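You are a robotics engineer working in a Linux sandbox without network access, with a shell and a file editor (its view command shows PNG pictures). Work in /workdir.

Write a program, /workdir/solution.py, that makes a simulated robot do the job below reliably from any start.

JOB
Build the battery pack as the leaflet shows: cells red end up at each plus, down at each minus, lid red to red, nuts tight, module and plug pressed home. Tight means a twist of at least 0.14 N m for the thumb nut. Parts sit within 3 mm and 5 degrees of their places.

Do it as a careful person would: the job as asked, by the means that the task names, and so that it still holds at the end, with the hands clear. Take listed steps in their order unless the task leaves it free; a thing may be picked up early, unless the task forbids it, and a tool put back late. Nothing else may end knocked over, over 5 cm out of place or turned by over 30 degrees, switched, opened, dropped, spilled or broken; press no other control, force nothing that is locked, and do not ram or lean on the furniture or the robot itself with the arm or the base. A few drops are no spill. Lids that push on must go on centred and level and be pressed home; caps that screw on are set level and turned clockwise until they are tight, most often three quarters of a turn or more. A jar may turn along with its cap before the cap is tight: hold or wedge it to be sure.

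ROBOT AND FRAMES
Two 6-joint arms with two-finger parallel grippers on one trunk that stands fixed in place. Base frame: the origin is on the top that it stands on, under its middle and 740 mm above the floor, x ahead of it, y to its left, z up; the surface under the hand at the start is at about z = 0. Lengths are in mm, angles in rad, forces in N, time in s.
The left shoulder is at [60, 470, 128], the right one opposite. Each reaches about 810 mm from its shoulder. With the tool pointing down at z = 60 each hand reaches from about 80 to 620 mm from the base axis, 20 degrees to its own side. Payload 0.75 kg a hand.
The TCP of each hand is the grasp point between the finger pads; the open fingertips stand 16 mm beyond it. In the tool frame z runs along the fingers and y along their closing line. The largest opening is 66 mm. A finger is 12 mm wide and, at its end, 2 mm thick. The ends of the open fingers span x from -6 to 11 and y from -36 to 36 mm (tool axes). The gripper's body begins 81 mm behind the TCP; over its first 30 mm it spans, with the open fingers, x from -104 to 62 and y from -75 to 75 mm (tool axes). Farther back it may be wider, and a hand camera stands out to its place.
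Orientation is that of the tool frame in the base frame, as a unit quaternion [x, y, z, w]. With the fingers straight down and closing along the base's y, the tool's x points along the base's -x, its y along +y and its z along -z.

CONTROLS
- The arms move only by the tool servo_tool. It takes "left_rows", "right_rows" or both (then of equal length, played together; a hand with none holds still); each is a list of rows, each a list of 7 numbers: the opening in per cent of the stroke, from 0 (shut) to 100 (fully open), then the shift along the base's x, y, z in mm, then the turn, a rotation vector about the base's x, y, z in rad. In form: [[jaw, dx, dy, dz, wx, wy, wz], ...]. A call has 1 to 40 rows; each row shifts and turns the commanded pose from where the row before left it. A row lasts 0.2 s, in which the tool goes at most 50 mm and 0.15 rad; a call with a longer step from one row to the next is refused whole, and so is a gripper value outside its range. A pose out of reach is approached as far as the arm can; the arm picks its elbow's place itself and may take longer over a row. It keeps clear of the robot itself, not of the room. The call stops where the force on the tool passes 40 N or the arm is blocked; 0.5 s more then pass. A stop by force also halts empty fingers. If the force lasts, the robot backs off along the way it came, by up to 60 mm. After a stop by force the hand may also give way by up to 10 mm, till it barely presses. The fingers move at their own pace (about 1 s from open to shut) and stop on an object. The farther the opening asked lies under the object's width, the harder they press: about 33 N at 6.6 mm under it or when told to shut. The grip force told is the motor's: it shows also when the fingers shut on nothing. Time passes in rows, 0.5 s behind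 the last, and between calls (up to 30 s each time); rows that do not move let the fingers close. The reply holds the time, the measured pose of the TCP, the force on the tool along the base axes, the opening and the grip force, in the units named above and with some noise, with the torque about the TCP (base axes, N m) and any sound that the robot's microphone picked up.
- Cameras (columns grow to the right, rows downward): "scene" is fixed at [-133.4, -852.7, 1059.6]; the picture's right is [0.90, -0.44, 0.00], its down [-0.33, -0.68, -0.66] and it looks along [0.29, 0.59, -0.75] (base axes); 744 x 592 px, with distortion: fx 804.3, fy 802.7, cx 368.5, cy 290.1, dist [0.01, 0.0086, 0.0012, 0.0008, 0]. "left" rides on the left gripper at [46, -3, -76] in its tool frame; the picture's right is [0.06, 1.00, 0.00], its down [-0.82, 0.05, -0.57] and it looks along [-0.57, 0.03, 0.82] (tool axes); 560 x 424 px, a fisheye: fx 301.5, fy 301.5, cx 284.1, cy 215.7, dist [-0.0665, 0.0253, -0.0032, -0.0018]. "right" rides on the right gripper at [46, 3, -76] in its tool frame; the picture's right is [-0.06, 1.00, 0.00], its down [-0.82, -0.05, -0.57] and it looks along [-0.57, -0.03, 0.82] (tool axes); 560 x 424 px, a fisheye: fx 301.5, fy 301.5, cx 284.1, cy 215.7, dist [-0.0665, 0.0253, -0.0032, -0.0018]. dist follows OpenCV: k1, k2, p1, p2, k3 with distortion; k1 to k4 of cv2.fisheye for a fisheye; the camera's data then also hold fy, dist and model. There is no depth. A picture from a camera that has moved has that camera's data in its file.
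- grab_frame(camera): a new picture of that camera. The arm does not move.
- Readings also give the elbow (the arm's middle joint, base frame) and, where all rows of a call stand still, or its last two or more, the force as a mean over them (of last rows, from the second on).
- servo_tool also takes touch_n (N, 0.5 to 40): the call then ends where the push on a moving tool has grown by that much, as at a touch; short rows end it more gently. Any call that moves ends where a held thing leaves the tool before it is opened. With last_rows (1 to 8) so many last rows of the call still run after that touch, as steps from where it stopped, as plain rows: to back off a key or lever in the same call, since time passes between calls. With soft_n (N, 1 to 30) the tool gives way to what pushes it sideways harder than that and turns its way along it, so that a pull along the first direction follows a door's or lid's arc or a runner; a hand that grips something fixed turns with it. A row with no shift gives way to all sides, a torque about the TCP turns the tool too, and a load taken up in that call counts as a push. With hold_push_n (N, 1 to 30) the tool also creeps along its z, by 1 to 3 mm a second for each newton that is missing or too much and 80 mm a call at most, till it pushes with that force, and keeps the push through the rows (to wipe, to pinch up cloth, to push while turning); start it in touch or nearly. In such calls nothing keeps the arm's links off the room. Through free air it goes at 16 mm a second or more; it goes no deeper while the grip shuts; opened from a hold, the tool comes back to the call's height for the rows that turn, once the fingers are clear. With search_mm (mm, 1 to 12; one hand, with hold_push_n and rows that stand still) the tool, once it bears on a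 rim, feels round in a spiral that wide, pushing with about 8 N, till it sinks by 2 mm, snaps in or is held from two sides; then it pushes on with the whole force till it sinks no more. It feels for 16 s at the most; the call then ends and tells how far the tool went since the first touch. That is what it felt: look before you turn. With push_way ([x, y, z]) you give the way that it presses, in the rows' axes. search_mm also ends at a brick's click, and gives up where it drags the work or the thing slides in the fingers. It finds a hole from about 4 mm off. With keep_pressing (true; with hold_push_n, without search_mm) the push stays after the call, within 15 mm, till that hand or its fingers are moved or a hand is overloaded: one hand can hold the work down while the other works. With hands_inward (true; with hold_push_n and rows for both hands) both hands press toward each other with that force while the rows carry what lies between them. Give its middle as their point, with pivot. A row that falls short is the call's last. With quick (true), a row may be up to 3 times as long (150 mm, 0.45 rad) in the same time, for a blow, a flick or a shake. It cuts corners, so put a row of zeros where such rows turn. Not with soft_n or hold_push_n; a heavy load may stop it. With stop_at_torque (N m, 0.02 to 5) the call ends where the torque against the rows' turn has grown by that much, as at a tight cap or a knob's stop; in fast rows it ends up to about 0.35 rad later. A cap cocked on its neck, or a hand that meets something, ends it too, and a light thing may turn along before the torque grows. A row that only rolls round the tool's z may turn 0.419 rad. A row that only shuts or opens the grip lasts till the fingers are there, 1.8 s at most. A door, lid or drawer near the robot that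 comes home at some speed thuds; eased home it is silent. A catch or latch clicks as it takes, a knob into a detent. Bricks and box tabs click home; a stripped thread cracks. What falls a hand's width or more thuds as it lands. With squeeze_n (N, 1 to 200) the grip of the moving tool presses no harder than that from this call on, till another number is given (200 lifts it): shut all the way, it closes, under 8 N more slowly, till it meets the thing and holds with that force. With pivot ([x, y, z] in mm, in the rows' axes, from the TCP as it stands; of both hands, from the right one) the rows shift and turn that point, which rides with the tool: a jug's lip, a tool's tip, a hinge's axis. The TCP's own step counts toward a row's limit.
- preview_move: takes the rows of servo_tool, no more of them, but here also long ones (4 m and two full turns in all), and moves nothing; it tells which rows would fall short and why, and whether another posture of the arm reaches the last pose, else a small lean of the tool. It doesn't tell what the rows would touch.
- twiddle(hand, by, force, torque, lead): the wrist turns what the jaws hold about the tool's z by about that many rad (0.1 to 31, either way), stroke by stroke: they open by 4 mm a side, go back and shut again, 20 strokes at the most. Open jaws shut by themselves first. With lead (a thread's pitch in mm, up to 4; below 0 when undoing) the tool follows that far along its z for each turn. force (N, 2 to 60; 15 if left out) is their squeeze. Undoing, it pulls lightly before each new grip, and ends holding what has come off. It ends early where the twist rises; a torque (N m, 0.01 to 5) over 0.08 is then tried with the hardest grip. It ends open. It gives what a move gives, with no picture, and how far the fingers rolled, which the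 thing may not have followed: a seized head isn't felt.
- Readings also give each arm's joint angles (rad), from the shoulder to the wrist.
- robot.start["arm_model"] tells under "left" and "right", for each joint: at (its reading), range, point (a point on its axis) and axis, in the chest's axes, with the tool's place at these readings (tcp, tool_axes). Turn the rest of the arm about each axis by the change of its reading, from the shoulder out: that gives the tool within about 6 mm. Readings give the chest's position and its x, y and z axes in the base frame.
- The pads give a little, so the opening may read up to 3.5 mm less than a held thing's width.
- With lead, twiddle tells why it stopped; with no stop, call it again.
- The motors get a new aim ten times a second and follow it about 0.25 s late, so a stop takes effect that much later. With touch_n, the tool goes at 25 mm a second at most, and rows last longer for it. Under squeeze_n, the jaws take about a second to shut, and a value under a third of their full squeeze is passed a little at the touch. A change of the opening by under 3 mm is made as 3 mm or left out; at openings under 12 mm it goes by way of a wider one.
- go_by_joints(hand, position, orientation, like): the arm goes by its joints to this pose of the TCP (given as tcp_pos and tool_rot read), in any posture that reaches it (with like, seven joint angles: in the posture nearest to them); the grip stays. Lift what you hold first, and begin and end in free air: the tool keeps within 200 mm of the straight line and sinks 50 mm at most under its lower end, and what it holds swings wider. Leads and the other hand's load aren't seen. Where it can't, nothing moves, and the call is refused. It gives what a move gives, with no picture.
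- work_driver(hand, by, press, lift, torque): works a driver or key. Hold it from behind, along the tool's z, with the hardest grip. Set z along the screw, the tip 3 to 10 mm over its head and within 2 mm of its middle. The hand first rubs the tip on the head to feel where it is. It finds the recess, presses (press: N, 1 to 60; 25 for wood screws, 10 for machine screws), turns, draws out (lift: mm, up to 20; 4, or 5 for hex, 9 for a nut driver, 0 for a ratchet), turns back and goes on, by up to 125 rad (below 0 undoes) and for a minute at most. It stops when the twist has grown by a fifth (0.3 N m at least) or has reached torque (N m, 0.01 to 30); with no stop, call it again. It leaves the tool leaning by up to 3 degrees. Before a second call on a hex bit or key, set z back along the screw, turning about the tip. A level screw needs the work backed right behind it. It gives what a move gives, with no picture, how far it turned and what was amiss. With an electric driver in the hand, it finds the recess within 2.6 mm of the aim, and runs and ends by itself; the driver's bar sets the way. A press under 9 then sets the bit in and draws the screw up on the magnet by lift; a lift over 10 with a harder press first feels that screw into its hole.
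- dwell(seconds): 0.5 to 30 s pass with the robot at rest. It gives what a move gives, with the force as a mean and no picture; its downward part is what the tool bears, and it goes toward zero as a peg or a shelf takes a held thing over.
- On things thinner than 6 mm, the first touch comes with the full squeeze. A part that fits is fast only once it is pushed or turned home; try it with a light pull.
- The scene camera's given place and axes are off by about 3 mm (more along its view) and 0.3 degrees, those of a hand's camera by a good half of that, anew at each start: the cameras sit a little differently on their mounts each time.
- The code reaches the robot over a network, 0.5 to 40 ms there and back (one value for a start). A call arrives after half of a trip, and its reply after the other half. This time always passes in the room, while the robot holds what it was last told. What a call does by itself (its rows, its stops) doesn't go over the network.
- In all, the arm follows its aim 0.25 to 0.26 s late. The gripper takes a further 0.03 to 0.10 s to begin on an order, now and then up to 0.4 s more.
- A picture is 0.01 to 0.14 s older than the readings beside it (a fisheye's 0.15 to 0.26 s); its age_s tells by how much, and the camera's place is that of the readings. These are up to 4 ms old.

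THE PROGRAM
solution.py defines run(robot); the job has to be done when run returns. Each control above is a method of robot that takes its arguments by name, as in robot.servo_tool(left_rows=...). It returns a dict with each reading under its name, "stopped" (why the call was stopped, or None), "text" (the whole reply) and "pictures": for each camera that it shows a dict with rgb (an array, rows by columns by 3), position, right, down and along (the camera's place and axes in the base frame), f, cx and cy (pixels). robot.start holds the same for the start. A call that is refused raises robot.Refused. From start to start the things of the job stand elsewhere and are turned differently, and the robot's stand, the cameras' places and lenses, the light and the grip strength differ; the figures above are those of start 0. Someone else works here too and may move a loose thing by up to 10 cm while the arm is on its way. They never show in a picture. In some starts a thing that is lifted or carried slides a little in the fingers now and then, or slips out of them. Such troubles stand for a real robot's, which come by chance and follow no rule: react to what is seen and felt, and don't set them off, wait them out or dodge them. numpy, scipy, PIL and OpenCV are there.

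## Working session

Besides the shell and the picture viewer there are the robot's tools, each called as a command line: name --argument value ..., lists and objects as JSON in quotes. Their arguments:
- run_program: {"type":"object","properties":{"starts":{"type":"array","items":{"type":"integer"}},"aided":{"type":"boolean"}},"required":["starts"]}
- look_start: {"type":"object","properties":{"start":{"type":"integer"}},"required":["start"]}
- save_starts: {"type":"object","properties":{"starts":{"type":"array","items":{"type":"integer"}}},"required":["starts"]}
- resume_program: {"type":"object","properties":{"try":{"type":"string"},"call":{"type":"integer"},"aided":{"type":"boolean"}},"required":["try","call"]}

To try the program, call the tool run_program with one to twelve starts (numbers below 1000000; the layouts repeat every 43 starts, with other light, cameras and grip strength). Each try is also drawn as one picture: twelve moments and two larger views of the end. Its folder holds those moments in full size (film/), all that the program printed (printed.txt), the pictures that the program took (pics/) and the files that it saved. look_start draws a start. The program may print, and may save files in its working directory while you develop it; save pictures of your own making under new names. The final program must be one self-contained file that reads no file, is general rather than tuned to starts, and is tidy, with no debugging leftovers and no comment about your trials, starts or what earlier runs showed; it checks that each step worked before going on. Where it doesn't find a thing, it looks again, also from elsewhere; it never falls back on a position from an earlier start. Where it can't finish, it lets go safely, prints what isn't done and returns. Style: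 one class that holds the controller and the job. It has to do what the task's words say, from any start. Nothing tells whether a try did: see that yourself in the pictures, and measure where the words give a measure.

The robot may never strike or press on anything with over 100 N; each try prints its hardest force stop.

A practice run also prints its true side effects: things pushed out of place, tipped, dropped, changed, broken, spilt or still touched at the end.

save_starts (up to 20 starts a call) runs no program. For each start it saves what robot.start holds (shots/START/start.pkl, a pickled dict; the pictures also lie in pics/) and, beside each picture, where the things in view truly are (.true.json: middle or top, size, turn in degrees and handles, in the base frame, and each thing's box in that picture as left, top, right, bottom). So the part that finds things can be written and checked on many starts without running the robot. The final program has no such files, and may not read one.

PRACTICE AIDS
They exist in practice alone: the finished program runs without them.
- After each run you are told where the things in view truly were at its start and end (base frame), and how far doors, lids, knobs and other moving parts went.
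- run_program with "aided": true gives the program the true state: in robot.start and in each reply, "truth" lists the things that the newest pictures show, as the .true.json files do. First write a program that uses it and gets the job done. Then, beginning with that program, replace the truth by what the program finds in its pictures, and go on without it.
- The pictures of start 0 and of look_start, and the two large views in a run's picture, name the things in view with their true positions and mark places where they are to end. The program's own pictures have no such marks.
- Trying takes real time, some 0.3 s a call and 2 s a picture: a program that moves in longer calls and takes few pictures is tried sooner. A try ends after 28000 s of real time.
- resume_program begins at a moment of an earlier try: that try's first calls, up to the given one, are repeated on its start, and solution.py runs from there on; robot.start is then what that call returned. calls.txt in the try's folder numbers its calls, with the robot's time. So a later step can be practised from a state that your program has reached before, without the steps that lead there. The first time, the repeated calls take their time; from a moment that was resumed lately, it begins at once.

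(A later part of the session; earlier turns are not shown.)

```bash
cd /workdir/dev; cat src/30_vision* src/35_detect*
```

```text
# ---------------------------------------------------------------- comparing parts with pictures

TABLE_RGB = np.array([78, 116, 165.0])
# Per colour, once the table is balanced to TABLE_RGB: log brightness, redness, blueness; their spreads; and the
# correlation of redness with blueness.
PALETTE = np.array([
    [5.76, -0.090, 0.124, 0.20, 0.014, 0.014, -0.10],
    [5.92, -0.036, 0.046, 0.30, 0.015, 0.015, -0.17],
    [5.18, -0.033, 0.044, 0.26, 0.014, 0.014, 0.03],
    [5.62, 0.254, 0.021, 0.18, 0.066, 0.016, -0.43],
    [6.20, -0.025, 0.032, 0.24, 0.025, 0.015, -0.18],
    [5.86, 0.043, -0.202, 0.30, 0.018, 0.045, -0.62],
    [5.05, -0.214, -0.083, 0.25, 0.054, 0.033, 0.85],
    [5.47, -0.213, 0.041, 0.29, 0.070, 0.016, -0.15],
    [5.60, 0.030, -0.159, 0.20, 0.032, 0.040, -0.77],
    [5.66, 0.190, -0.092, 0.23, 0.048, 0.049, -0.85],
    [5.44, -0.115, 0.266, 0.21, 0.026, 0.047, -0.80],
    [5.94, -0.041, 0.043, 0.24, 0.014, 0.017, -0.23],
    [5.27, -0.034, 0.040, 0.27, 0.013, 0.014, 0.00],
    [4.23, -0.029, 0.041, 0.39, 0.016, 0.020, 0.10],
    [0, 0, 0, 1e3, 1e3, 1e3, 0]], np.float32)
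# A finger in the tool's frame, y counted outward from the opening: its corners, and the edges that the camera sees.
FINGER_CORNERS = np.array([[9, 0, 16.4], [-1.5, 0, 16], [8.3, 3.4, 16], [-26.4, 6.9, -53], [-25, 9, -62], [0, 26, -75],
                           [19.5, 25, -38], [22.5, 23.5, -61], [27.5, 23.5, -58], [28.5, 23.7, -46], [28.3, 5, -47]])
FINGER_EDGES = np.array([[[8.53, 3.82, 15], [17.44, 21.1, -28]], [[9, 0.06, 16.51], [0.7, -0.15, 16.09]],
                         [[-1.88, 0.05, 15], [-23.52, 6.07, -45]]])


def hit_solids(shape, eye, way):
    """Distance to the first solid on each ray, that solid's colour and the face that is met."""
    way = np.where(abs(way) < 1e-7, 1e-7, way)
    distance, solid, face = np.full(len(way), np.inf), np.zeros(len(way), int), np.zeros(len(way), int)
    a, b = (shape.low - eye) / way, (shape.high - eye) / way
    inside = np.flatnonzero(np.minimum(a, b).max(1).clip(0) <= np.maximum(a, b).min(1))
    if len(inside):
        way, offset, is_round = way[inside], shape.centre - eye, shape.round
        near, far = 0, np.inf
        for k in range(3):
            middle, half = offset[:, k] / way[:, k, None], shape.half[:, k] / abs(way[:, k, None])
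            near, far = np.maximum(near, middle - half), np.minimum(far, middle + half)
        flat = (way[:, :2] ** 2).sum(1)[:, None]
        middle = way[:, :2] @ offset[is_round, :2].T / flat
        square = middle ** 2 - ((offset[is_round, :2] ** 2).sum(1) - shape.half[is_round, 0] ** 2) / flat
        half = np.where(square > 0, np.sqrt(abs(square)), -1)
        near[:, is_round] = np.maximum(near[:, is_round], middle - half)
        near[:, is_round] += np.where(near[:, is_round] > middle + half, np.inf, 0)
        near[near > far] = np.inf
        solid[inside], distance[inside] = near.argmin(1), near.min(1)
        met = solid[inside]
        gap = abs(way * np.minimum(distance[inside], 1e5)[:, None] - offset[met]) - shape.half[met]
        face[inside] = np.where(is_round[met], 2 * (gap[:, 2] > -1e-4), gap.argmax(1))
    return distance, shape.colour[solid], face


def cast(scene, camera, way):
    """Distance, colour, face and number of the part that each ray (camera's frame) meets first; the table is -1."""
    way = way @ camera[:3, :3].T
    distance, colour = np.full(len(way), np.inf), np.where(way[:, 2] < -0.1, TABLE, ANY)
    face, number = np.zeros(len(way), int), np.full(len(way), -1)
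    for i, (shape, where) in enumerate(scene):
        offset = apply(where, shape.middle) - camera[:3, 3]
        near = np.flatnonzero((way @ offset).clip(0) ** 2 >= offset @ offset - shape.radius ** 2)
        if len(near):
            met = hit_solids(shape, apply(inverse(where), camera[:3, 3]), way[near] @ where[:3, :3])
            first = met[0] < distance[near]
            near = near[first]
            distance[near], colour[near], face[near], number[near] = *(a[first] for a in met), i
    return distance, colour, face, number


def on_finger(points, side, opening):
    return (points + [0, opening / 2, 0]) * [1, side, 1]


def finger_mask(lens, size, mount, opening):
    mask = np.zeros(size, np.uint8)
    for side in (1, -1):
        corners = apply(inverse(mount), on_finger(FINGER_CORNERS, side, opening))
        for piece in (corners[:8], corners[[4, 5, 7, 8, 9, 10]]):
            lines = np.concatenate([piece[:, None] * t + piece * (1 - t) for t in (0, 0.25, 0.5)]).reshape(-1, 3)
            cv2.fillConvexPoly(mask, cv2.convexHull(project(lens, lines).round().astype(np.int32)), 1)
    return cv2.dilate(mask, cv2.getStructuringElement(cv2.MORPH_ELLIPSE, (7, 7))) > 0


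def make_view(picture, mount=None, opening=0.0):
    """A picture with its colours balanced on the table, and the part of it that the fingers leave free."""
    rgb, lens = picture["rgb"].astype(np.float32), lens_of(picture)
    y, x = np.indices(rgb.shape[:2])
    free = np.ones(x.shape, bool)
    if mount is not None:
        free = ~finger_mask(lens, x.shape, mount, opening) & (length(np.stack([x, y], -1) - lens.centre) < 292)
    free[:3] = free[-3:] = free[:, :3] = free[:, -3:] = False
    few = rgb[::4, ::4][free[::4, ::4]]
    red, green, blue = few.T
    table = few[(blue > 1.35 * red) & (green > 1.12 * red) & (blue > 1.15 * green) & (blue > 60)]
    gain = TABLE_RGB / np.median(table, axis=0) if len(table) > 100 else np.ones(3)
    return Record(rgb=cv2.GaussianBlur(rgb * gain.astype(np.float32), (0, 0), 0.6), lens=lens, free=free,
                  camera=camera_pose(picture), hand=None, maps=None)


def usable(view, pixel):
    height, width = view.free.shape
    x, y = pixel[..., 0].round().astype(int), pixel[..., 1].round().astype(int)
    return view.free[y.clip(0, height - 1), x.clip(0, width - 1)]


def sample(image, pixel):
    pixel = pixel.astype(np.float32)
    return cv2.remap(image, pixel[..., 0], pixel[..., 1], cv2.INTER_LINEAR, borderMode=cv2.BORDER_REPLICATE)


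def features(rgb):
    total = rgb.sum(-1) + 24
    return np.stack([np.log(total), (rgb[..., 0] - rgb[..., 1]) / total, (rgb[..., 2] - rgb[..., 1]) / total], -1)


def likeness(feature, colour, shade=1.0):
    """How like the given colours these pixels are, from 0 to 1; shade widens what is allowed in brightness."""
    known = PALETTE[colour]
    bright, red, blue = np.moveaxis((feature - known[..., :3]) / known[..., 3:6], -1, 0)
    link = known[..., 6]
    return 1 / (1 + (((bright / shade) ** 2 + red ** 2 + (blue - link * red) ** 2 / (1 - link ** 2)) / 12) ** 2)


def loose_likeness(feature, colour):
    """Likeness that allows for the hand's shadow and for glare."""
    glare = 0.7 * (feature[..., 0] > 6.3) * np.isin(colour, (BRASS, GREEN, BLUE))
    return np.maximum(likeness(feature, colour, 1.7), glare)


def normals(lens, seen, tangent):
    along = project(lens, seen + 0.1 * tangent) - project(lens, seen)
    return along[:, ::-1] * [1, -1]


def visible_edges(view, scene, number):
    """Points on one part's visible edges: their places in the part, their normals and the colours on both sides."""
    shape, where = scene[number]
    to_camera = inverse(view.camera) @ where
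    eye = inverse(to_camera)[:3, 3]
    skip = max(1, int(3 * length(eye) / view.lens.f[0] / shape.step))
    own, side, at, tangent = (a[::skip].copy() for a in (shape.own, shape.side, shape.at, shape.tangent))
    flank = side != 0
    out = eye[:2] - shape.centre[own[flank], :2]
    angle = np.arctan2(out[:, 1], out[:, 0]) + side[flank] * np.arccos(
        np.minimum(shape.half[own[flank], 0] / np.maximum(length(out), 1e-6), 1))
    at[flank, 0], at[flank, 1] = np.cos(angle), np.sin(angle)
    point = shape.centre[own] + shape.half[own] * at
    seen = apply(to_camera, point)
    pixel, depth = project(view.lens, seen), length(seen)
    normal = normals(view.lens, seen, tangent @ to_camera[:3, :3].T)
    keep = np.flatnonzero(usable(view, pixel) & (length(normal) * depth > 0.01 * view.lens.f[0]))
    keep = keep[cast(scene, view.camera, unit(seen[keep]))[0] > depth[keep] - 0.3]
    normal = unit(normal[keep])
    beside = pixel[keep] + np.array([-2.4, -0.4, 0.4, 2.4])[:, None, None] * normal
    _, colour, face, _ = (a.reshape(4, -1) for a in cast(scene, view.camera, rays(view.lens, beside.reshape(-1, 2))))
    look = np.where(colour[1] == colour[2], colour * 3 + face, colour)
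    clean = (look[0] == look[1]) & (look[2] == look[3]) & (look[1] != look[2])
    edges = Record(point=point[keep[clean]], normal=normal[clean], colours=colour[1:3, clean].T)
    return place_edges(view, edges, where)


def place_edges(view, edges, where):
    """Sets the edges' pixels, and their slope: how far they move along their normals as the part shifts and turns."""
    to_camera = inverse(view.camera) @ where
    seen = apply(to_camera, edges.point)
    edges.pixel = project(view.lens, seen)
    moved = project(view.lens, seen + 0.01 * to_camera[:3, :3].T[:, None])
    shift = 100 * ((moved - edges.pixel) * edges.normal).sum(2).T
    edges.slope = np.hstack([shift, np.cross(edges.point, shift)])
    return edges


def edge_scores(view, edges, reach):
    """How much each place along each normal, in half pixels, looks like that edge; the steepness and contrast there."""
    offsets = np.arange(-2 * reach - 5, 2 * reach + 6) / 2
    pixel = edges.pixel[:, None] + offsets[:, None] * edges.normal[:, None]
    along = edges.normal[:, None, ::-1] * [1, -1]
    line = sum(sample(view.rgb, pixel + k * along) for k in (-1, 0, 1)) / 3
    light = line ** 2 / 128
    steep, contrast = length(light[:, 6:-4] - light[:, 4:-6]), length(line[:, 10:] - line[:, :-10])
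    feature = features(line)
    like = loose_likeness(feature[:, :-10], edges.colours[:, :1])
    like *= loose_likeness(feature[:, 10:], edges.colours[:, 1:])
    peak = steep / (cv2.dilate(steep, np.ones((1, 11))) + 1e-3)
    score = like * contrast ** 2 / (contrast ** 2 + 18 ** 2) * peak ** 2 * usable(view, pixel[:, 5:-5])
    return score.astype(np.float32), steep, contrast


def nearest_edges(view, edges, reach):
    """The best edge near each point: its offset along the normal, and its weight."""
    score, steep, contrast = edge_scores(view, edges, reach + 2)
    offsets = np.arange(score.shape[1]) / 2 - reach - 2
    score[:, :2] = score[:, -2:] = 0
    score[:, 2:-2] *= (steep[:, 2:-2] >= steep[:, 1:-3]) & (steep[:, 2:-2] > steep[:, 3:-1])
    rows = np.arange(len(score))
    best = (score * np.exp(-0.5 * (offsets / (0.8 * reach)) ** 2)).argmax(1).clip(2, len(offsets) - 3)
    a, b, c = (steep[rows, best + k] for k in (-2, 0, 2))
    fine = (0.5 * (a - c) / np.minimum(a - 2 * b + c, -1e-3)).clip(-0.6, 0.6)
    return offsets[best] + fine, score[rows, best] * np.minimum(contrast[rows, best] / 60, 1)


def search_edges(view, edges, effect, random):
    """The mix of the given unit changes that brings most edges onto their like in the picture (cross-entropy)."""
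    reach = int(np.clip(3 * np.percentile(length(effect), 70) + 2, 4, 45))
    score, size = edge_scores(view, edges, reach)[0], effect.shape[1]
    mean, root = np.zeros(size), 1.3 * np.eye(size)
    for blur in (reach / 3, reach / 5, reach / 8, reach / 12, 1.5, 1):
        blurred = np.pad(cv2.GaussianBlur(score, (0, 1), max(blur, 1)), ((0, 0), (1, 1)))
        tries = mean + random.standard_normal((200 * size, size)) @ root.T
        columns = (2 * (tries @ effect.T + reach) + 1.5).astype(int).clip(0, blurred.shape[1] - 1)
        total = blurred[np.arange(len(score)), columns].sum(1) * np.exp(-0.01 * (tries ** 2).sum(1))
        best = tries[np.argsort(-total)[:10 * size]]
        mean, root = best.mean(0), np.linalg.cholesky(1.5 * np.atleast_2d(np.cov(best.T)) + 1e-4 * np.eye(size))
    return mean


def agreement(view, scene, number):
    """How well the picture's colours fit one part's visible surface, from 0 to 1, and that surface's pixels."""
    shape, where = scene[number]
    outline = project(view.lens, apply(inverse(view.camera) @ where, corners_of(shape))).clip(0, view.free.shape[::-1])
    low, high = outline.min(0), outline.max(0)
    step = max(1.0, np.sqrt(np.prod(high - low) / 1500))
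    pixel = np.mgrid[low[0]:high[0]:step, low[1]:high[1]:step].reshape(2, -1).T
    pixel = pixel[usable(view, pixel)]
    _, colour, _, met = cast(scene, view.camera, rays(view.lens, pixel))
    own = (met == number) & (colour != ANY)
    if not own.any():
        return 0.0, 0.0
    like = loose_likeness(features(sample(view.rgb, pixel[own][None])[0]), colour[own])
    return float(like.mean()), own.sum() * step ** 2


def measure_mount(view, mount, opening):
    """The camera's true place on the tool, from the outlines of the open fingers."""
    counts, spread, change = (30, 12, 30), np.array([1.5, 1.5, 3, 0.003, 0.003, 0.003]), np.zeros(6)
    line = np.concatenate([np.linspace(a, b, n) for (a, b), n in zip(FINGER_EDGES, counts)])
    tangent = np.repeat(unit(FINGER_EDGES[:, 1] - FINGER_EDGES[:, 0]), counts, 0)
    point = np.concatenate([on_finger(line, side, opening) for side in (1, -1)])
    inner = np.concatenate([on_finger(0 * line + [4, 5, 0], side, opening) for side in (1, -1)])
    tangent, rows = np.concatenate([tangent, tangent * [1, -1, 1]]), np.arange(len(point))
    for reach in (20, 14, 8, 5, 3, 3):
        to_camera = inverse(mount @ twist(change))
        seen = apply(to_camera, point)
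        pixel, normal = project(view.lens, seen), unit(normals(view.lens, seen, tangent @ to_camera[:3, :3].T))
        normal *= np.sign(((pixel - project(view.lens, apply(to_camera, inner))) * normal).sum(1))[:, None]
        offsets = np.arange(-2 * reach - 4, 2 * reach + 5) / 2
        grey = sample(view.rgb, pixel[:, None] + offsets[:, None] * normal[:, None]).mean(2)
        steep = (grey[:, 2:] ** 2 - grey[:, :-2] ** 2) / 128
        best = ((grey[:, 6:-2] + 8) / (grey[:, 2:-6] + 8)).argmax(1) + 3
        for _ in range(2):
            best = (best + np.argmax([steep[rows, best + k] for k in (-1, 0, 1)], 0) - 1).clip(2, steep.shape[1] - 3)
        a, b, c = (steep[rows, best + k] for k in (-2, 0, 2))
        found = offsets[best + 1] + (0.5 * (a - c) / np.minimum(a - 2 * b + c, -1e-3)).clip(-0.6, 0.6)
        shift = 100 * ((project(view.lens, seen + 0.01 * np.eye(3)[:, None]) - pixel) * normal).sum(2).T
        slope, step = -np.hstack([shift, np.cross(seen, shift)]), np.zeros(6)
        for scale in (reach / 2, reach / 4, reach / 6):
            weighted = slope.T * (np.clip(b / 25, 0, 1) / (1 + ((found - slope @ step) / scale) ** 2))
            step = np.linalg.solve(weighted @ slope + np.diag(spread ** -2), weighted @ found - change / spread ** 2)
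        change += step
    return mount @ twist(change)



# ---------------------------------------------------------------- finding parts by their colours

WORK_LOW, WORK_HIGH = np.array([[-100, -600], [640, 600]])
FAMILIES = [(STEEL, WHITE, GREY), (BLACK, DARK, PIT), (YELLOW, BRASS), [TABLE], [RED], [GREEN], [TEAL], [ORANGE], [BLUE]]
LEAFLET = make_shape([box(ANY, span(430), (-3, 100), (0, 303))])
LEAFLET_LEAN = spin(X, -0.47)


def on_table(place):
    return pose((*place[:2], 0), turn(place[2] * Z))


def in_work_area(points):
    return ((points[..., :2] > WORK_LOW) & (points[..., :2] < WORK_HIGH)).all(-1)


def grouped(groups, weights):
    """A pattern: groups of points, each of one colour."""
    sizes = [len(points) for _, points in groups]
    return Record(point=np.concatenate([points for _, points in groups]), weight=np.divide(weights, sum(weights)),
                  colour=np.repeat([colour for colour, _ in groups], sizes),
                  mean=np.repeat(np.eye(len(sizes)) / sizes, sizes, 0))


def make_pattern(scene, eye, margin):
    """What an eye sees of a thing that stands at the origin, and of the table just round it."""
    shape, where = scene[0]
    ahead, radius, size = apply(where, shape.middle) - eye, shape.radius + margin + 6, 100
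    across = unit(np.cross(ahead, (1, 0.618, 0)))
    grid = np.linspace(-radius, radius, size)
    way = unit(ahead + grid[:, None, None] * across + grid[:, None] * unit(np.cross(ahead, across))).reshape(-1, 3)
    distance, colour, _, number = cast(scene, pose(eye), way)
    hit, step = number >= 0, grid[1] - grid[0]
    height = np.median(eye[2] + way[hit, 2] * distance[hit]) / 2
    points = eye + way * np.where(hit, distance, (height - eye[2]) / way[:, 2].clip(None, -0.01))[:, None]
    out = step * cv2.distanceTransform((~hit).astype(np.uint8).reshape(size, size), cv2.DIST_L2, 5).ravel()
    groups, weights = [], []
    for own in np.setdiff1d(colour[hit], ANY):
        inside = np.flatnonzero(cv2.erode((colour == own).astype(np.uint8).reshape(size, size), np.ones((2, 2))))
        if len(inside) > (0.2 if own in (BLACK, DARK, PIT) else 0.02) * hit.sum():
            groups.append((own, points[inside[np.linspace(0, len(inside) - 1, 10 + int(len(inside) ** 0.5)).astype(int)]]))
            weights.append(len(inside) ** 0.35)
    ring = np.flatnonzero((out > margin) & (out < margin + max(2, step)))
    return grouped([*groups, (TABLE, points[ring[::1 + len(ring) // 70]])], [*weights, 0.6 * sum(weights)])


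def pattern_scores(view, maps, pattern, places):
    """For each place (x, y and turn), how well all the pattern's colours are met, from 0 to 1."""
    flat = (pattern.point[:, 0] + 1j * pattern.point[:, 1]) * np.exp(1j * places[:, 2:])
    points = np.stack([flat.real + places[:, :1], flat.imag + places[:, 1:2], flat.real * 0 + pattern.point[:, 2]], -1)
    like = maps[(pattern.colour, *pixels_of(view, points))]
    return (np.exp(np.log(like @ pattern.mean + 0.1) @ pattern.weight) - 0.1) * in_work_area(places)


def climb(view, maps, pattern, places, spreads, random):
    """Improves each of these places by random steps of falling size."""
    radius = length(pattern.point[:, :2]).mean()
    for spread in spreads:
        steps = random.standard_normal((len(places), 40 + 300 // len(places), 3))
        steps[:, 0] = 0
        tries = places[:, None] + spread * steps * [1, 1, 0.7 / radius]
        scores = pattern_scores(view, maps, pattern, tries.reshape(-1, 3)).reshape(len(places), -1)
        places = tries[np.arange(len(places)), scores.argmax(1)]
    return places, scores.max(1)


def distinct(places, scores, apart, count):
    """The best places, leaving out those that lie near a better one."""
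    kept, places = [], places[np.argsort(-scores)]
    while len(places) and len(kept) < count:
        kept.append(places[0])
        places = places[length(places[:, :2] - places[0, :2]) > apart]
    return np.array(kept)


def seed_places(view, maps, pattern, random):
    """Random places at which a point of a pattern meets a pixel of its colour."""
    seeds, eye = [np.zeros((1, 3))], view.camera[:3, 3]
    for colour in np.setdiff1d(pattern.colour, TABLE):
        pixels, own = np.argwhere(maps[colour] > 0.5)[:, ::-1], pattern.point[pattern.colour == colour]
        if len(pixels) > 5:
            way = rays(view.lens, random.choice(pixels, 6000)) @ view.camera[:3, :3].T
            point, yaw = random.choice(own, 6000), random.uniform(-np.pi, np.pi, 6000)
            met = eye + way * ((point[:, 2] - eye[2]) / way[:, 2].clip(None, -0.01))[:, None]
            flat = (point[:, 0] + 1j * point[:, 1]) * np.exp(1j * yaw)
            seeds.append(np.c_[met[:, 0] - flat.real, met[:, 1] - flat.imag, yaw][in_work_area(met)][:1000])
    return np.concatenate(seeds)


def colour_maps(view, scene):
    """How like each colour every pixel is; where fingers or known things are, no colour counts for or against."""
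    if view.maps is None:
        feature = features(view.rgb)
        view.maps = np.array([likeness(feature, colour) for colour in range(ANY)])
        best = view.maps.max(0)
        for family in map(list, FAMILIES):
            view.maps[family] = np.minimum(3 * view.maps[family], 1) * (view.maps[family].max(0) / best) ** 4
    height, width = view.free.shape
    pixel = np.moveaxis(np.mgrid[1:height:3, 1:width:3][::-1], 0, -1)
    taken = cast(scene, view.camera, rays(view.lens, pixel.reshape(-1, 2)))[3].reshape(pixel.shape[:2]) >= 0
    taken = cv2.resize(cv2.dilate(taken.astype(np.uint8), np.ones((3, 3))), (width, height)) > 0
    maps = np.where(view.free & ~taken, view.maps, np.float32(0.1))
    maps[TABLE][taken | ~view.free] = 0.6
    return maps


def pixels_of(view, points):
    """Rows and columns at which points of the base frame are seen; points out of sight fall on the border."""
    x, y = np.moveaxis(project(view.lens, apply(inverse(view.camera), points)).round().astype(int), -1, 0)
    return y.clip(0, view.free.shape[0] - 1), x.clip(0, view.free.shape[1] - 1)


def detect(view, maps, scene, random):
    """The best score and place of a thing that is given as it stands at the origin."""
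    def improved(place, spreads):
        eye = apply(inverse(on_table(place)), view.camera[:3, 3])
        seen = make_pattern(scene, eye, 0.8 + 1.5 * length(eye) / view.lens.f[0])
        (place,), (score,) = climb(view, maps, seen, place[None], spreads, random)
        return score, place

    pattern, radius = make_pattern(scene, 3000 * Z, 10), scene[0][0].radius
    places = seed_places(view, maps, pattern, random)
    places = distinct(places, pattern_scores(view, maps, pattern, places), radius / 4, 30)
    places, scores = climb(view, maps, pattern, places, radius / np.array([4, 6, 10, 16]), random)
    if scores.max() < 0.2:
        return 0.0, places[0]
    good = scores > 0.7 * scores.max()
    found = [improved(place + [0, 0, turned], radius / np.array([3, 5, 10]))
             for place in distinct(places[good], scores[good], radius, 3) for turned in np.arange(8) * np.pi / 4]
    for count, spreads in ((5, (4, 3, 2)), (3, (2, 1, 0.5))):
        found = [improved(place, spreads) for _, place in sorted(found, key=lambda pair: -pair[0])[:count]]
    return max(found, key=lambda pair: pair[0])


def detect_leaflet(view, maps, random):
    """The leaflet stands ahead and faces the robot; its white margins and the table round its foot give its place."""
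    def line(start, end, lean=LEAFLET_LEAN):
        return apply(lean, np.linspace(start, end, 16))

    pattern = grouped([(WHITE, line((-205, 0, 5), (205, 0, 5))), (TABLE, line((-215, -6, 0), (215, -6, 0), np.eye(4))),
                       (WHITE, np.concatenate([line((x, 0, 5), (x, 0, 250)) for x in (-205, 205)])),
                       (TABLE, np.concatenate([line((x, 0, 0), (x, 0, 70)) for x in (-217, 217)])),
                       (WHITE, np.concatenate([line((-195, 0, z), (195, 0, z)) for z in (30, 80, 130, 200)])),
                       (TABLE, line((-215, -30, 0), (215, -30, 0), np.eye(4)))], [1, 1, 1, 1, 2, 1])
    maps = np.maximum(maps, 0.5 * maps[[BLACK, DARK, PIT]].max(0))
    places = random.uniform((250, -350, -1.95), (560, 350, -1.2), (40000, 3))
    scores = np.concatenate([pattern_scores(view, maps, pattern, some) for some in np.split(places, 20)])
    places, scores = climb(view, maps, pattern, distinct(places, scores, 15, 30), (20, 14, 10, 7, 5, 3, 2), random)
    scores *= abs(places[:, 2] + np.pi / 2) < 0.45
    return scores.max(), places[scores.argmax()]


def without_arms(view, other):
    """Fills in what the dark arms hide in a fixed camera's picture from another one."""
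    dark = [cv2.blur(colour_maps(some, [])[[BLACK, DARK, PIT]].max(0), (9, 9)) for some in (view, other)]
    view.rgb, view.maps = np.where((dark[0] > dark[1] + 0.3)[..., None], other.rgb, view.rgb), None
    return view


def cell_in_stand(hole, red_up):
    return pose((*hole, CELL_IN_STAND)) @ spin(X, 0 if red_up else np.pi)


def read_stand(view, scene, stand, holes, random):
    """The poses in the stand of the cells that are plainly seen in these holes."""
    maps = np.concatenate([colour_maps(view, []), [0.5 * view.free]])
    options = {hole: [[], [cell_in_stand(hole, True)], [cell_in_stand(hole, False)]] for hole in holes}
    chosen, sure = {hole: options[hole][2] for hole in holes}, {}
    for hole in holes * 2:
        points = np.r_[random.uniform((-6, -6, 26), (6, 6, 33), (150, 3)), random.uniform(-6, (6, 6, 26), (80, 3))]
        points = apply(stand, points + (*hole, CELL_IN_STAND))
        way, scores = unit(apply(inverse(view.camera), points)), []
        for chosen[hole] in options[hole]:
            cells = [(SHAPES["cell"], stand @ local) for some in chosen.values() for local in some]
            scores.append(maps[(cast(scene + cells, view.camera, way)[1], *pixels_of(view, points))].mean())
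        _, second, best = np.argsort(scores)
        chosen[hole], sure[hole] = options[hole][best], scores[best] > max(0.6, scores[second] + 0.12)
    return [local for hole in holes if sure[hole] for local in chosen[hole]]
```

```bash
cd /workdir/dev; cat src/40_arm* src/45_grasps* src/50_state*
```

```text
# ---------------------------------------------------------------- the arms

SHOULDERS = dict(left=np.array([60, 470, 128.1]), right=np.array([60, -470, 128.1]))
JOINT_AXES = (Z, Y, Y, Z, Y, Z)
LINKS = np.array([[0, 0, 0], [59.55, 0, 300], [0, 0, 200], [0, 0, 100], [0, 0, 104.7], [0, 0, 95]])
UPPER_ARM, FOREARM, HAND = length(LINKS[1]), 300.0, 199.7
ELBOW_OFFSET = np.arctan2(LINKS[1, 0], LINKS[1, 2])
JOINT_LOW, JOINT_HIGH = np.array([[-2.7, -1.5, 0.52, -1.9, 0.3, -2.98], [2.7, 1.17, 2.9, 1.9, 2.14, 2.98]])
PLAY = np.array([5.5, 10, 6, 1.5, 2, 3]) * 1e-3
MASSES = [(1, (20, 0, 190), 0.8), (2, (0, 0, 180), 1.2), (5, (0, 0, -20), 0.9)]
SOFTNESS = np.array([0, 18, 23, 0, 0, 0]) * 1e-6
COMPLIANCE = np.array([2.6, 2.8, 3.2, 12, 15, 12]) * 1e-6
STROKE = 66.1


def chain(joints):
    """The frames of the six joints and of the tool, from the shoulder."""
    frames, end = [], np.eye(4)
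    for axis, angle, link in zip(JOINT_AXES, joints, LINKS):
        frames.append(end @ spin(axis, angle))
        end = frames[-1] @ pose(link)
    return frames + [end]


def solve_joints(tools):
    """Joint angles, elbow up, for tool poses given from the shoulder; out of reach the elbow comes out straight."""
    axes = tools[..., :3, :3]
    wrist = tools[..., :3, 3] - HAND * axes[..., 2]
    swing, out = np.arctan2(wrist[..., 1], wrist[..., 0]), length(wrist[..., :2])
    bend = np.arccos(((length(wrist) ** 2 - UPPER_ARM ** 2 - FOREARM ** 2) / (2 * UPPER_ARM * FOREARM)).clip(-1, 1))
    lean = np.arctan2(out, wrist[..., 2]) - np.arctan2(FOREARM * np.sin(bend), UPPER_ARM + FOREARM * np.cos(bend))
    forearm = Rotation.from_euler("ZY", np.stack([swing, lean + bend], -1).reshape(-1, 2)).as_matrix()
    rest = np.swapaxes(forearm.reshape(axes.shape), -1, -2) @ axes
    return np.stack([swing, lean - ELBOW_OFFSET, bend + ELBOW_OFFSET, np.arctan2(rest[..., 1, 2], rest[..., 0, 2]),
                     np.arccos(rest[..., 2, 2].clip(-1, 1)), np.arctan2(rest[..., 2, 1], -rest[..., 2, 0])], -1)


def droop(joints):
    """How far each joint must be led against the arm's weight."""
    frames = chain(joints)
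    masses = [(apply(frames[i], place), mass) for i, place, mass in MASSES]
    return SOFTNESS * [sum(mass * np.cross(at - frames[j][:3, 3], Z) for at, mass in masses[max(0, min(j - 1, 2)):])
                       @ frames[j][:3, :3] @ JOINT_AXES[j] for j in range(6)]


def ramp(distance, speed):
    """The share of a move that is done after each row, starting and ending gently."""
    return (1 - np.cos(np.linspace(0, np.pi, 3 + int(np.ceil(8 * distance / speed))))) / 2


def finger_balls():
    balls = []
    for z in (14.5, 12, 9, 5.5, 1.5, -3, -8.5, -15, -23, -32, -43, -56):
        back, front = -0.36 * (16 - z), 9.7 + 0.21 * (16 - z)
        inner, outer = 0.1 * (16 - z), min(2.7 + 0.4 * (16 - z), 28)
        radius = (outer - inner) / 2
        balls += [(x, inner + radius, z, radius) for x in np.linspace(back + radius * 0.8, front - radius * 0.8, 4)]
    return np.array(balls)


FINGER_BALLS = finger_balls()
BODY_BALLS = np.array([(x, y, -97, 22) for x in (-20, 10, 40) for y in (-54, -27, 0, 27, 54)]
                      + [(x, y, z, 24) for x, z in ((-50, -110), (-82, -105), (-85, -135)) for y in (-12, 12)]
                      + [(0, 0, z, 45) for z in (-130, -165, -200, -215)], float)


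def hand_balls(opening):
    """Balls that fill the gripper, in the tool's frame: x, y, z and radius."""
    finger = FINGER_BALLS + [0, opening / 2, 0, 0]
    return np.concatenate([finger, finger * [1, -1, 1, 1], BODY_BALLS])


def part_balls(shape):
    """Balls that roughly fill a part."""
    size = shape.high - shape.low
    radius = size.min() / 2
    lines = [np.linspace(low + radius, high - radius, 1 + int(np.ceil((high - low) / radius - 2.1)))
             for low, high in zip(shape.low, shape.high)]
    centres = np.stack(np.meshgrid(*lines), -1).reshape(-1, 3)
    return np.c_[centres, np.full(len(centres), radius)]


TRUNK = [(make_shape([disc(ANY, 0, 0, 49, (0, 45)), disc(ANY, 0, 0, 42, (45, 105))]), np.eye(4)),
         (make_shape([disc(ANY, 0, 0, 28, (0, 560))]), pose((0, 0, 85), turn(-0.38 * Y)))]
TRUNK += [(make_shape([disc(ANY, 0, 0, 115, (0, 14)), disc(ANY, 0, 0, 75, (14, 170)),
                       box(ANY, (-215, 0), span(110), (0, 55))]), pose(shoulder * [1, 1, 0]))
          for shoulder in SHOULDERS.values()]
PARKED = np.array([0, -0.35, 1.9, 0, 1.59, 0])


# ---------------------------------------------------------------- grasps

def make_seat(parent, local, entry, hover):
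    """A part's place in its parent (the table is None), and the heights above it at which it enters and is clear."""
    return Record(parent=parent, local=local, entry=entry, hover=hover, turned=0.0)


def make_grasp(centre, approach, closing, width, depth, cost, ahead=4.0):
    """The tool's pose in a part's frame that has the part's centre of grip so far ahead of and beyond the TCP."""
    axes = np.column_stack([np.cross(closing, approach), closing, approach])
    return Record(tool=pose(centre - axes @ (ahead, 0, depth), axes), width=width, opening=width + min(12, 0.7 * width),
                  cost=cost, unsteady=(centre[0] / 35) ** 2)


def leaning(closing, degrees):
    return turn(np.radians(degrees) * closing) @ -Z


def fan(centre, closings, width, depth, leans, cost=0.0):
    """Grasps that lean from straight down by these angles about the closing line."""
    return [make_grasp(np.array(centre), leaning(closing, lean), closing, width, depth,
                       cost + 0.3 * (min(abs(lean), 180 - abs(lean)) / 45) ** 2) for closing in closings for lean in leans]


def flipped(grasps):
    return [Record(**{**vars(grasp), "tool": spin(Y, np.pi) @ grasp.tool}) for grasp in grasps]


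def bar_grasps(closings):
    return [grasp for x in (0, 22, -22, 44, -44, 66, -66)
            for grasp in fan((x, 0, 6.5), closings, 30, 11, (0, 15, -15, 30, -30), (x / 90) ** 2)]


CELL_GRASPS = (fan((0, 0, 18), [Y], 18, 3, (0, 12, -12, 24, -24, 36, -36))
               + fan((0, 0, 19), [Y], 18, 11, (35, -35, 45, -45, 55, -55), 0.5)
               + [make_grasp(0 * Z, X, Y, 18, 10, 0.2)])
GRASPS = dict(
    cell=CELL_GRASPS + flipped(CELL_GRASPS),
    spacer=bar_grasps([Y]), lid=bar_grasps([Y, -Y]),
    nut=fan((0, 0, 11.5), [Y], 20.2, 10.5, (0, 15, -15, 30, -30, 45, -45)),
    module=fan((0, 0, 14.5), [Y, -Y], 12.5, 12, [0]) + fan((0, 0, 15), [Y, -Y], 12.5, 13.3, (15, -15, 30, -30), 0.1),
    plug=fan((0, 0, 15.5), [X, -X], 18.6, 13.5, [0, *np.outer((35, 45, 55, 72, 90, 108, 125), (1, -1)).ravel()]))
TURNING_GRASP = make_grasp(11.5 * Z, -Z, Y, 20.2, 10.5, 0, 0)
# The turns after which a part is as before.
EQUALS = {kind: np.array([spin(Z, 2 * np.pi * i / count) for i in range(count)])
          for kind, count in dict(cell=24, nut=24, spacer=2, plug=2, lid=1, module=1).items()}
# How a part can be left lying on the table.
RESTS = dict(cell=[pose(9 * Z, turn(np.pi / 2 * Y))], plug=[pose((0, 16, 5.7), turn(np.pi / 2 * X))],
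             **{kind: [np.eye(4)] for kind in ("cradle", "stand", "spacer", "lid", "nut", "module")})



# ---------------------------------------------------------------- the controller and the job

KINDS = ["cradle", "stand", *["cell"] * 6, "spacer", "lid", "nut", "nut", "module", "plug"]
# Spread of an arm's errors: joint offsets, shift and turn of its foot, and what is left at the tool in any posture.
ARM_SPREAD = np.array([0.02, 0.008, 0.008, 0.05, 0.025, 0.03, 4, 4, 3, 0.007, 0.007, 0.003,
                       0.5, 0.5, 0.5, 0.004, 0.004, 0.002])
CAMERA_SPREAD = np.array([3, 3, 6, 0.006, 0.006, 0.006])
# The angle by which a nut surely runs free, and the twists (N m) at which it is snug, tight and amply tight.
RUN_DOWN, SNUG, TIGHT, AMPLE = 34.0, 0.09, 0.15, 0.2
ASIDE = [(0, 0), (1.3, 0), (-1.3, 0), (0, 1.3), (0, -1.3), (2.6, 0), (-2.6, 0)]


def make_steps(cradle, lid):
    """The leaflet's steps in their order: a kind of part goes into a seat, or the nut in a seat is tightened."""
    def step(name, kind, parent, local, entry, hover):
        return Record(name=name, kind=kind, seat=make_seat(parent, local, entry, hover), tight=None)

    def tightening(name, nut):
        return Record(name=name, kind="nut", seat=nut.seat, tight=False)

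    first, second = (step(f"set on thumb nut {i + 1}", "nut", cradle, pose((x, 0, 90.3)), 1.0, 32)
                     for i, x in enumerate(STUDS))
    return [*[step(f"put a cell into socket {i + 1}", "cell", cradle,
                   pose((SOCKETS[i], 0, CELL_IN_CRADLE)) @ spin(X, np.pi * i), 12.7, 75) for i in (0, 2, 4, 1, 3, 5)],
            step("put on the spacer", "spacer", cradle, pose(POST_TOP * Z), 28.3, 55),
            step("put on the lid", "lid", cradle, pose((CELL_IN_CRADLE + CELL_HALF) * Z), 15.5, 45),
            first, tightening("tighten thumb nut 1", first), second, tightening("tighten thumb nut 2", second),
            step("press in the module", "module", lid, pose((MODULE_X, 0, 11.2)), 7.8, 38),
            step("press in the plug", "plug", lid, pose((PLUG_X, 0, 11.2)), 7.8, 38)]


class Setback(Exception):
    """A step did not go as meant; the job takes stock and tries again."""


class NoWay(Setback):
    """An arm has no clear way to a pose."""


class Impasse(Exception):
    """The job can't be finished."""


class PackBuilder:
    def __init__(self, robot):
        self.robot, self.random = robot, np.random.default_rng(0)
        self.hands = [self.make_hand(name, slice(18 * i, 18 * i + 18)) for i, name in enumerate(SHOULDERS)]
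        self.scene_camera = Record(name="scene", slot=slice(36, 42), parent=None, mount=np.eye(4),
                                   local=camera_pose(robot.start["pictures"]["scene"]))
        self.parts = [Record(kind=kind, shape=SHAPES[kind], slot=slice(42 + 6 * i, 48 + 6 * i), parent=None, local=None,
                             seat=None, match=None, hint=None, ghost=[], rough=True, tried=[])
                      for i, kind in enumerate(KINDS)]
        self.cradle, self.stand, self.lid = (self.parts[KINDS.index(kind)] for kind in ("cradle", "stand", "lid"))
        self.covariance = np.diag(np.r_[ARM_SPREAD, ARM_SPREAD, CAMERA_SPREAD, np.zeros(6 * len(KINDS))] ** 2)
        self.fixtures, self.steps, self.snaps = list(TRUNK), make_steps(self.cradle, self.lid), 0

    def make_hand(self, name, slot):
        start, shoulder = self.robot.start, SHOULDERS[name]
        picture, opening = start["pictures"][name], start[name + "_grip_width"]
        tool = pose(start[name + "_tcp_pos"], Rotation.from_quat(start[name + "_tool_rot"]).as_matrix())
        joints, given = solve_joints(pose(-shoulder) @ tool), inverse(tool) @ camera_pose(picture)
        view = make_view(picture, given, opening)
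        return Record(name=name, shoulder=shoulder, slot=slot, error=np.zeros(18), given_mount=given,
                      mount=measure_mount(view, given, opening), sight=Record(lens=view.lens, free=view.free), joints=joints,
                      command=joints, bias=np.zeros(6), play=PLAY, way=np.zeros(6), in_step=False, opening=opening,
                      jaw=100.0, held=None, leg=None, angles=start[name + "_joint angles"], force=0 * Z, torque=0 * Z)

    # ------------------------------------------------------------ where things are

    def lineage(self, part):
        """A part and the parts that bear it, from the lowest up."""
        return [*self.lineage(part.parent), part] if part in self.parts else []

    def known(self, kind=None):
        return [part for part in self.parts
                if kind in (None, part.kind) and all(link.local is not None for link in self.lineage(part))]

    @staticmethod
    def foot(hand):
        return pose(hand.shoulder, np.eye(3)) @ twist(hand.error[6:12])

    def tool_at(self, hand, joints):
        """Where the tool truly is at these readings of the joints."""
        return self.foot(hand) @ chain(joints + hand.error[:6])[-1] @ twist(hand.error[12:])

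    def joints_for(self, hand, tools):
        return solve_joints(inverse(self.foot(hand)) @ tools @ inverse(twist(hand.error[12:]))) - hand.error[:6]

    def where(self, thing):
        if thing in self.hands:
            return self.tool_at(thing, thing.joints)
        return np.eye(4) if thing is None else self.where(thing.parent) @ thing.local

    def motion(self, thing):
        """How each entry of the filter's state shifts and turns a hand or a part, in the base frame."""
        if thing is None:
            return np.zeros((6, len(self.covariance)))
        if thing in self.hands:
            result, foot = self.motion(None), self.foot(thing)
            axes = [adjoint(foot @ frame)[:, 3:] @ axis for frame, axis in zip(chain(thing.joints), JOINT_AXES)]
            result[:, thing.slot] = np.column_stack([*axes, adjoint(foot), adjoint(self.where(thing))])
        else:
            result = self.motion(thing.parent)
            result[:, thing.slot] = adjoint(self.where(thing))
        return result

    def link(self, hand, part):
        """How each entry of the state moves a part against a hand's camera, in the part's frame."""
        return adjoint(inverse(self.where(part))) @ (self.motion(part) - self.motion(hand))

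    def loosen(self, part, shift, yaw, rise=0.0, tilt=0.0):
        """Allows that a part has moved by about so much: along the table, about the upright, up, and out of level."""
        axes = np.kron(np.eye(2), self.where(part)[:3, :3])
        spread = axes.T @ np.diag([shift, shift, rise, tilt, tilt, yaw]) ** 2 @ axes
        if part.kind in ("cell", "nut"):
            spread[5] = spread[:, 5] = 0
        self.covariance[part.slot, part.slot] += spread

    def assign(self, part, parent, where, spread, seat=None):
        """Takes a part to be at this pose, on or in the parent (the table is None), whatever was known before."""
        part.local, part.parent, part.seat, part.ghost = inverse(self.where(parent)) @ where, parent, seat, []
        self.covariance[part.slot] = self.covariance[:, part.slot] = 0
        self.loosen(part, *spread)

    def correct(self, change):
        for hand in self.hands:
            hand.error = hand.error + change[hand.slot]
        for thing in (self.scene_camera, *self.known()):
            thing.local = thing.local @ twist(change[thing.slot])

    def snapshot(self):
        return self.covariance.copy(), [(thing, dict(vars(thing))) for thing in (*self.hands, *self.parts, self.scene_camera)]

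    def restore(self, snapshot):
        self.covariance = snapshot[0].copy()
        for thing, fields in snapshot[1]:
            vars(thing).update(fields)

    def set_joints(self, hand, joints):
        """Takes new readings; what is left of the arm's error fades as its posture changes."""
        keep, rest = np.exp(-length(joints - hand.joints) / 0.7), slice(hand.slot.start + 12, hand.slot.stop)
        self.covariance[rest] *= keep
        self.covariance[:, rest] *= keep
        self.covariance[rest, rest] += np.diag((1 - keep ** 2) * ARM_SPREAD[12:] ** 2)
        hand.error[12:] *= keep
        hand.joints = joints

    def scene(self, ignore=()):
        return [(part.shape, self.where(part)) for part in self.known() if part not in ignore] + self.fixtures

    # ------------------------------------------------------------ looking

    def picture(self, hand):
        picture = self.robot.grab_frame(camera=hand.name)["pictures"][hand.name]
        if hand is self.scene_camera:
            view = make_view(picture)
        else:
            self.set_joints(hand, solve_joints(pose(-hand.shoulder) @ camera_pose(picture) @ inverse(hand.given_mount)))
            view = make_view(picture, hand.mount, hand.opening)
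        view.hand, view.camera = hand, self.where(hand) @ hand.mount
        return view

    def look(self, hand):
        view = self.picture(hand)
        for part in self.known():
            self.loosen(part, 0.05, 0.0005)
        self.refine(view)
        return view

    def edges_in(self, view, parts):
        scene, known = self.scene(), self.known()
        edges = {part: visible_edges(view, scene, known.index(part)) for part in parts}
        return {part: found for part, found in edges.items() if len(found.point) >= 8}

    def refine(self, view):
        """Fits arm and parts to a picture, and notes for each part what share of its edges was found there."""
        def change_by(step):
            change[:] += step
            self.correct(step)
            view.camera = self.where(view.hand) @ view.hand.mount

        change, (values, vectors) = np.zeros(len(self.covariance)), np.linalg.eigh(self.covariance)
        change_by(0 * change)
        for part in self.parts:
            part.match = None
        parts = [part for part in self.known() if length(self.where(part)[:3, 3] - view.camera[:3, 3]) < 2.3 * view.lens.f[0]]
        root = vectors * np.sqrt(values.clip(0))
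        edges = self.edges_in(view, parts)
        for group in [parts, *[[part] for part in parts]]:
            for scale in (1.0, 0.3):
                step, rest = self.search(view, {part: edges[part] for part in group if part in edges}, scale * root)
                if step is None:
                    break
                change_by(step)
                edges = {part: found for part, found in edges.items() if part not in group}
                edges.update(self.edges_in(view, group))
                searched = rest / scale
            if group is parts and (step is not None or scale < 1):
                root = searched
        covariance = self.covariance
        for reach in (4, 2, 2):
            step, covariance = self.settle(view, edges, change, reach)
            change_by(step)
            if reach == 4:
                edges = self.edges_in(view, parts)
            else:
                edges = {part: found for part, found in edges.items() if part.match > 0.25}
        self.covariance = (covariance + covariance.T) / 2

    def search(self, view, edges, root):
        """A wide search along the changes that move these edges most; gives the change and the spread that is left."""
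        if not edges:
            return None, root
        for part, found in edges.items():
            place_edges(view, found, self.where(part))
        effect = np.concatenate([found.slope @ self.link(view.hand, part) for part, found in edges.items()]) @ root
        few = slice(None, None, 1 + len(effect) // 400)
        ways, sizes, mixes = np.linalg.svd(effect[few], full_matrices=False)
        count = min(6, (sizes > 0.7 * np.sqrt(len(ways))).sum())
        if not count:
            return None, root
        joined = Record(**{name: np.concatenate([getattr(found, name) for found in edges.values()])[few]
                           for name in ("pixel", "normal", "colours")})
        basis = root @ mixes[:count].T
        mix = search_edges(view, joined, ways[:, :count] * sizes[:count], self.random)
        return basis @ mix, root - basis @ mixes[:count]

    def settle(self, view, edges, change, reach):
        """One robust update of the filter from the edges nearest to where they are expected."""
        measures = [(part, place_edges(view, found, self.where(part)).slope, self.link(view.hand, part),
                     *nearest_edges(view, found, reach)) for part, found in edges.items()]
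        step, size = np.zeros(len(change)), len(change)
        for scale in (reach / 2, reach / 3, reach / 4):
            information, pull = np.zeros((size, size)), np.zeros(size)
            for part, slope, link, offset, weight in measures:
                miss, distance = offset - slope @ (link @ step), length(self.where(part)[:3, 3] - view.camera[:3, 3])
                part.match = np.mean((abs(miss) < max(1, 0.45 * view.lens.f[0] / distance)) & (weight > 0.1))
                weighted, flaw = slope.T * (2 * weight / (1 + (miss / scale) ** 2)), 0.05 + 0.0008 * distance
                flaws = np.repeat([flaw, flaw / part.shape.radius], 3) ** 2
                weighted = link.T @ np.linalg.solve(np.eye(6) + weighted @ slope * flaws, weighted)
                information, pull = information + weighted @ slope @ link, pull + weighted @ offset
            covariance = np.linalg.solve(np.eye(size) + self.covariance @ information, self.covariance)
            step = covariance @ (pull + information @ change) - change
        return step, covariance

    def seen(self, view, part):
        """Whether a fitted picture shows a part where it is thought to be; None if too little of it is in sight."""
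        fit, area = agreement(view, self.scene(), self.known().index(part))
        size = part.shape.radius * view.lens.f[0] / length(self.where(part)[:3, 3] - view.camera[:3, 3])
        if part.match is None or area < 200:
            return None
        return True if part.match > 0.25 and fit > 0.33 else False if area > 0.06 * size ** 2 else None
```

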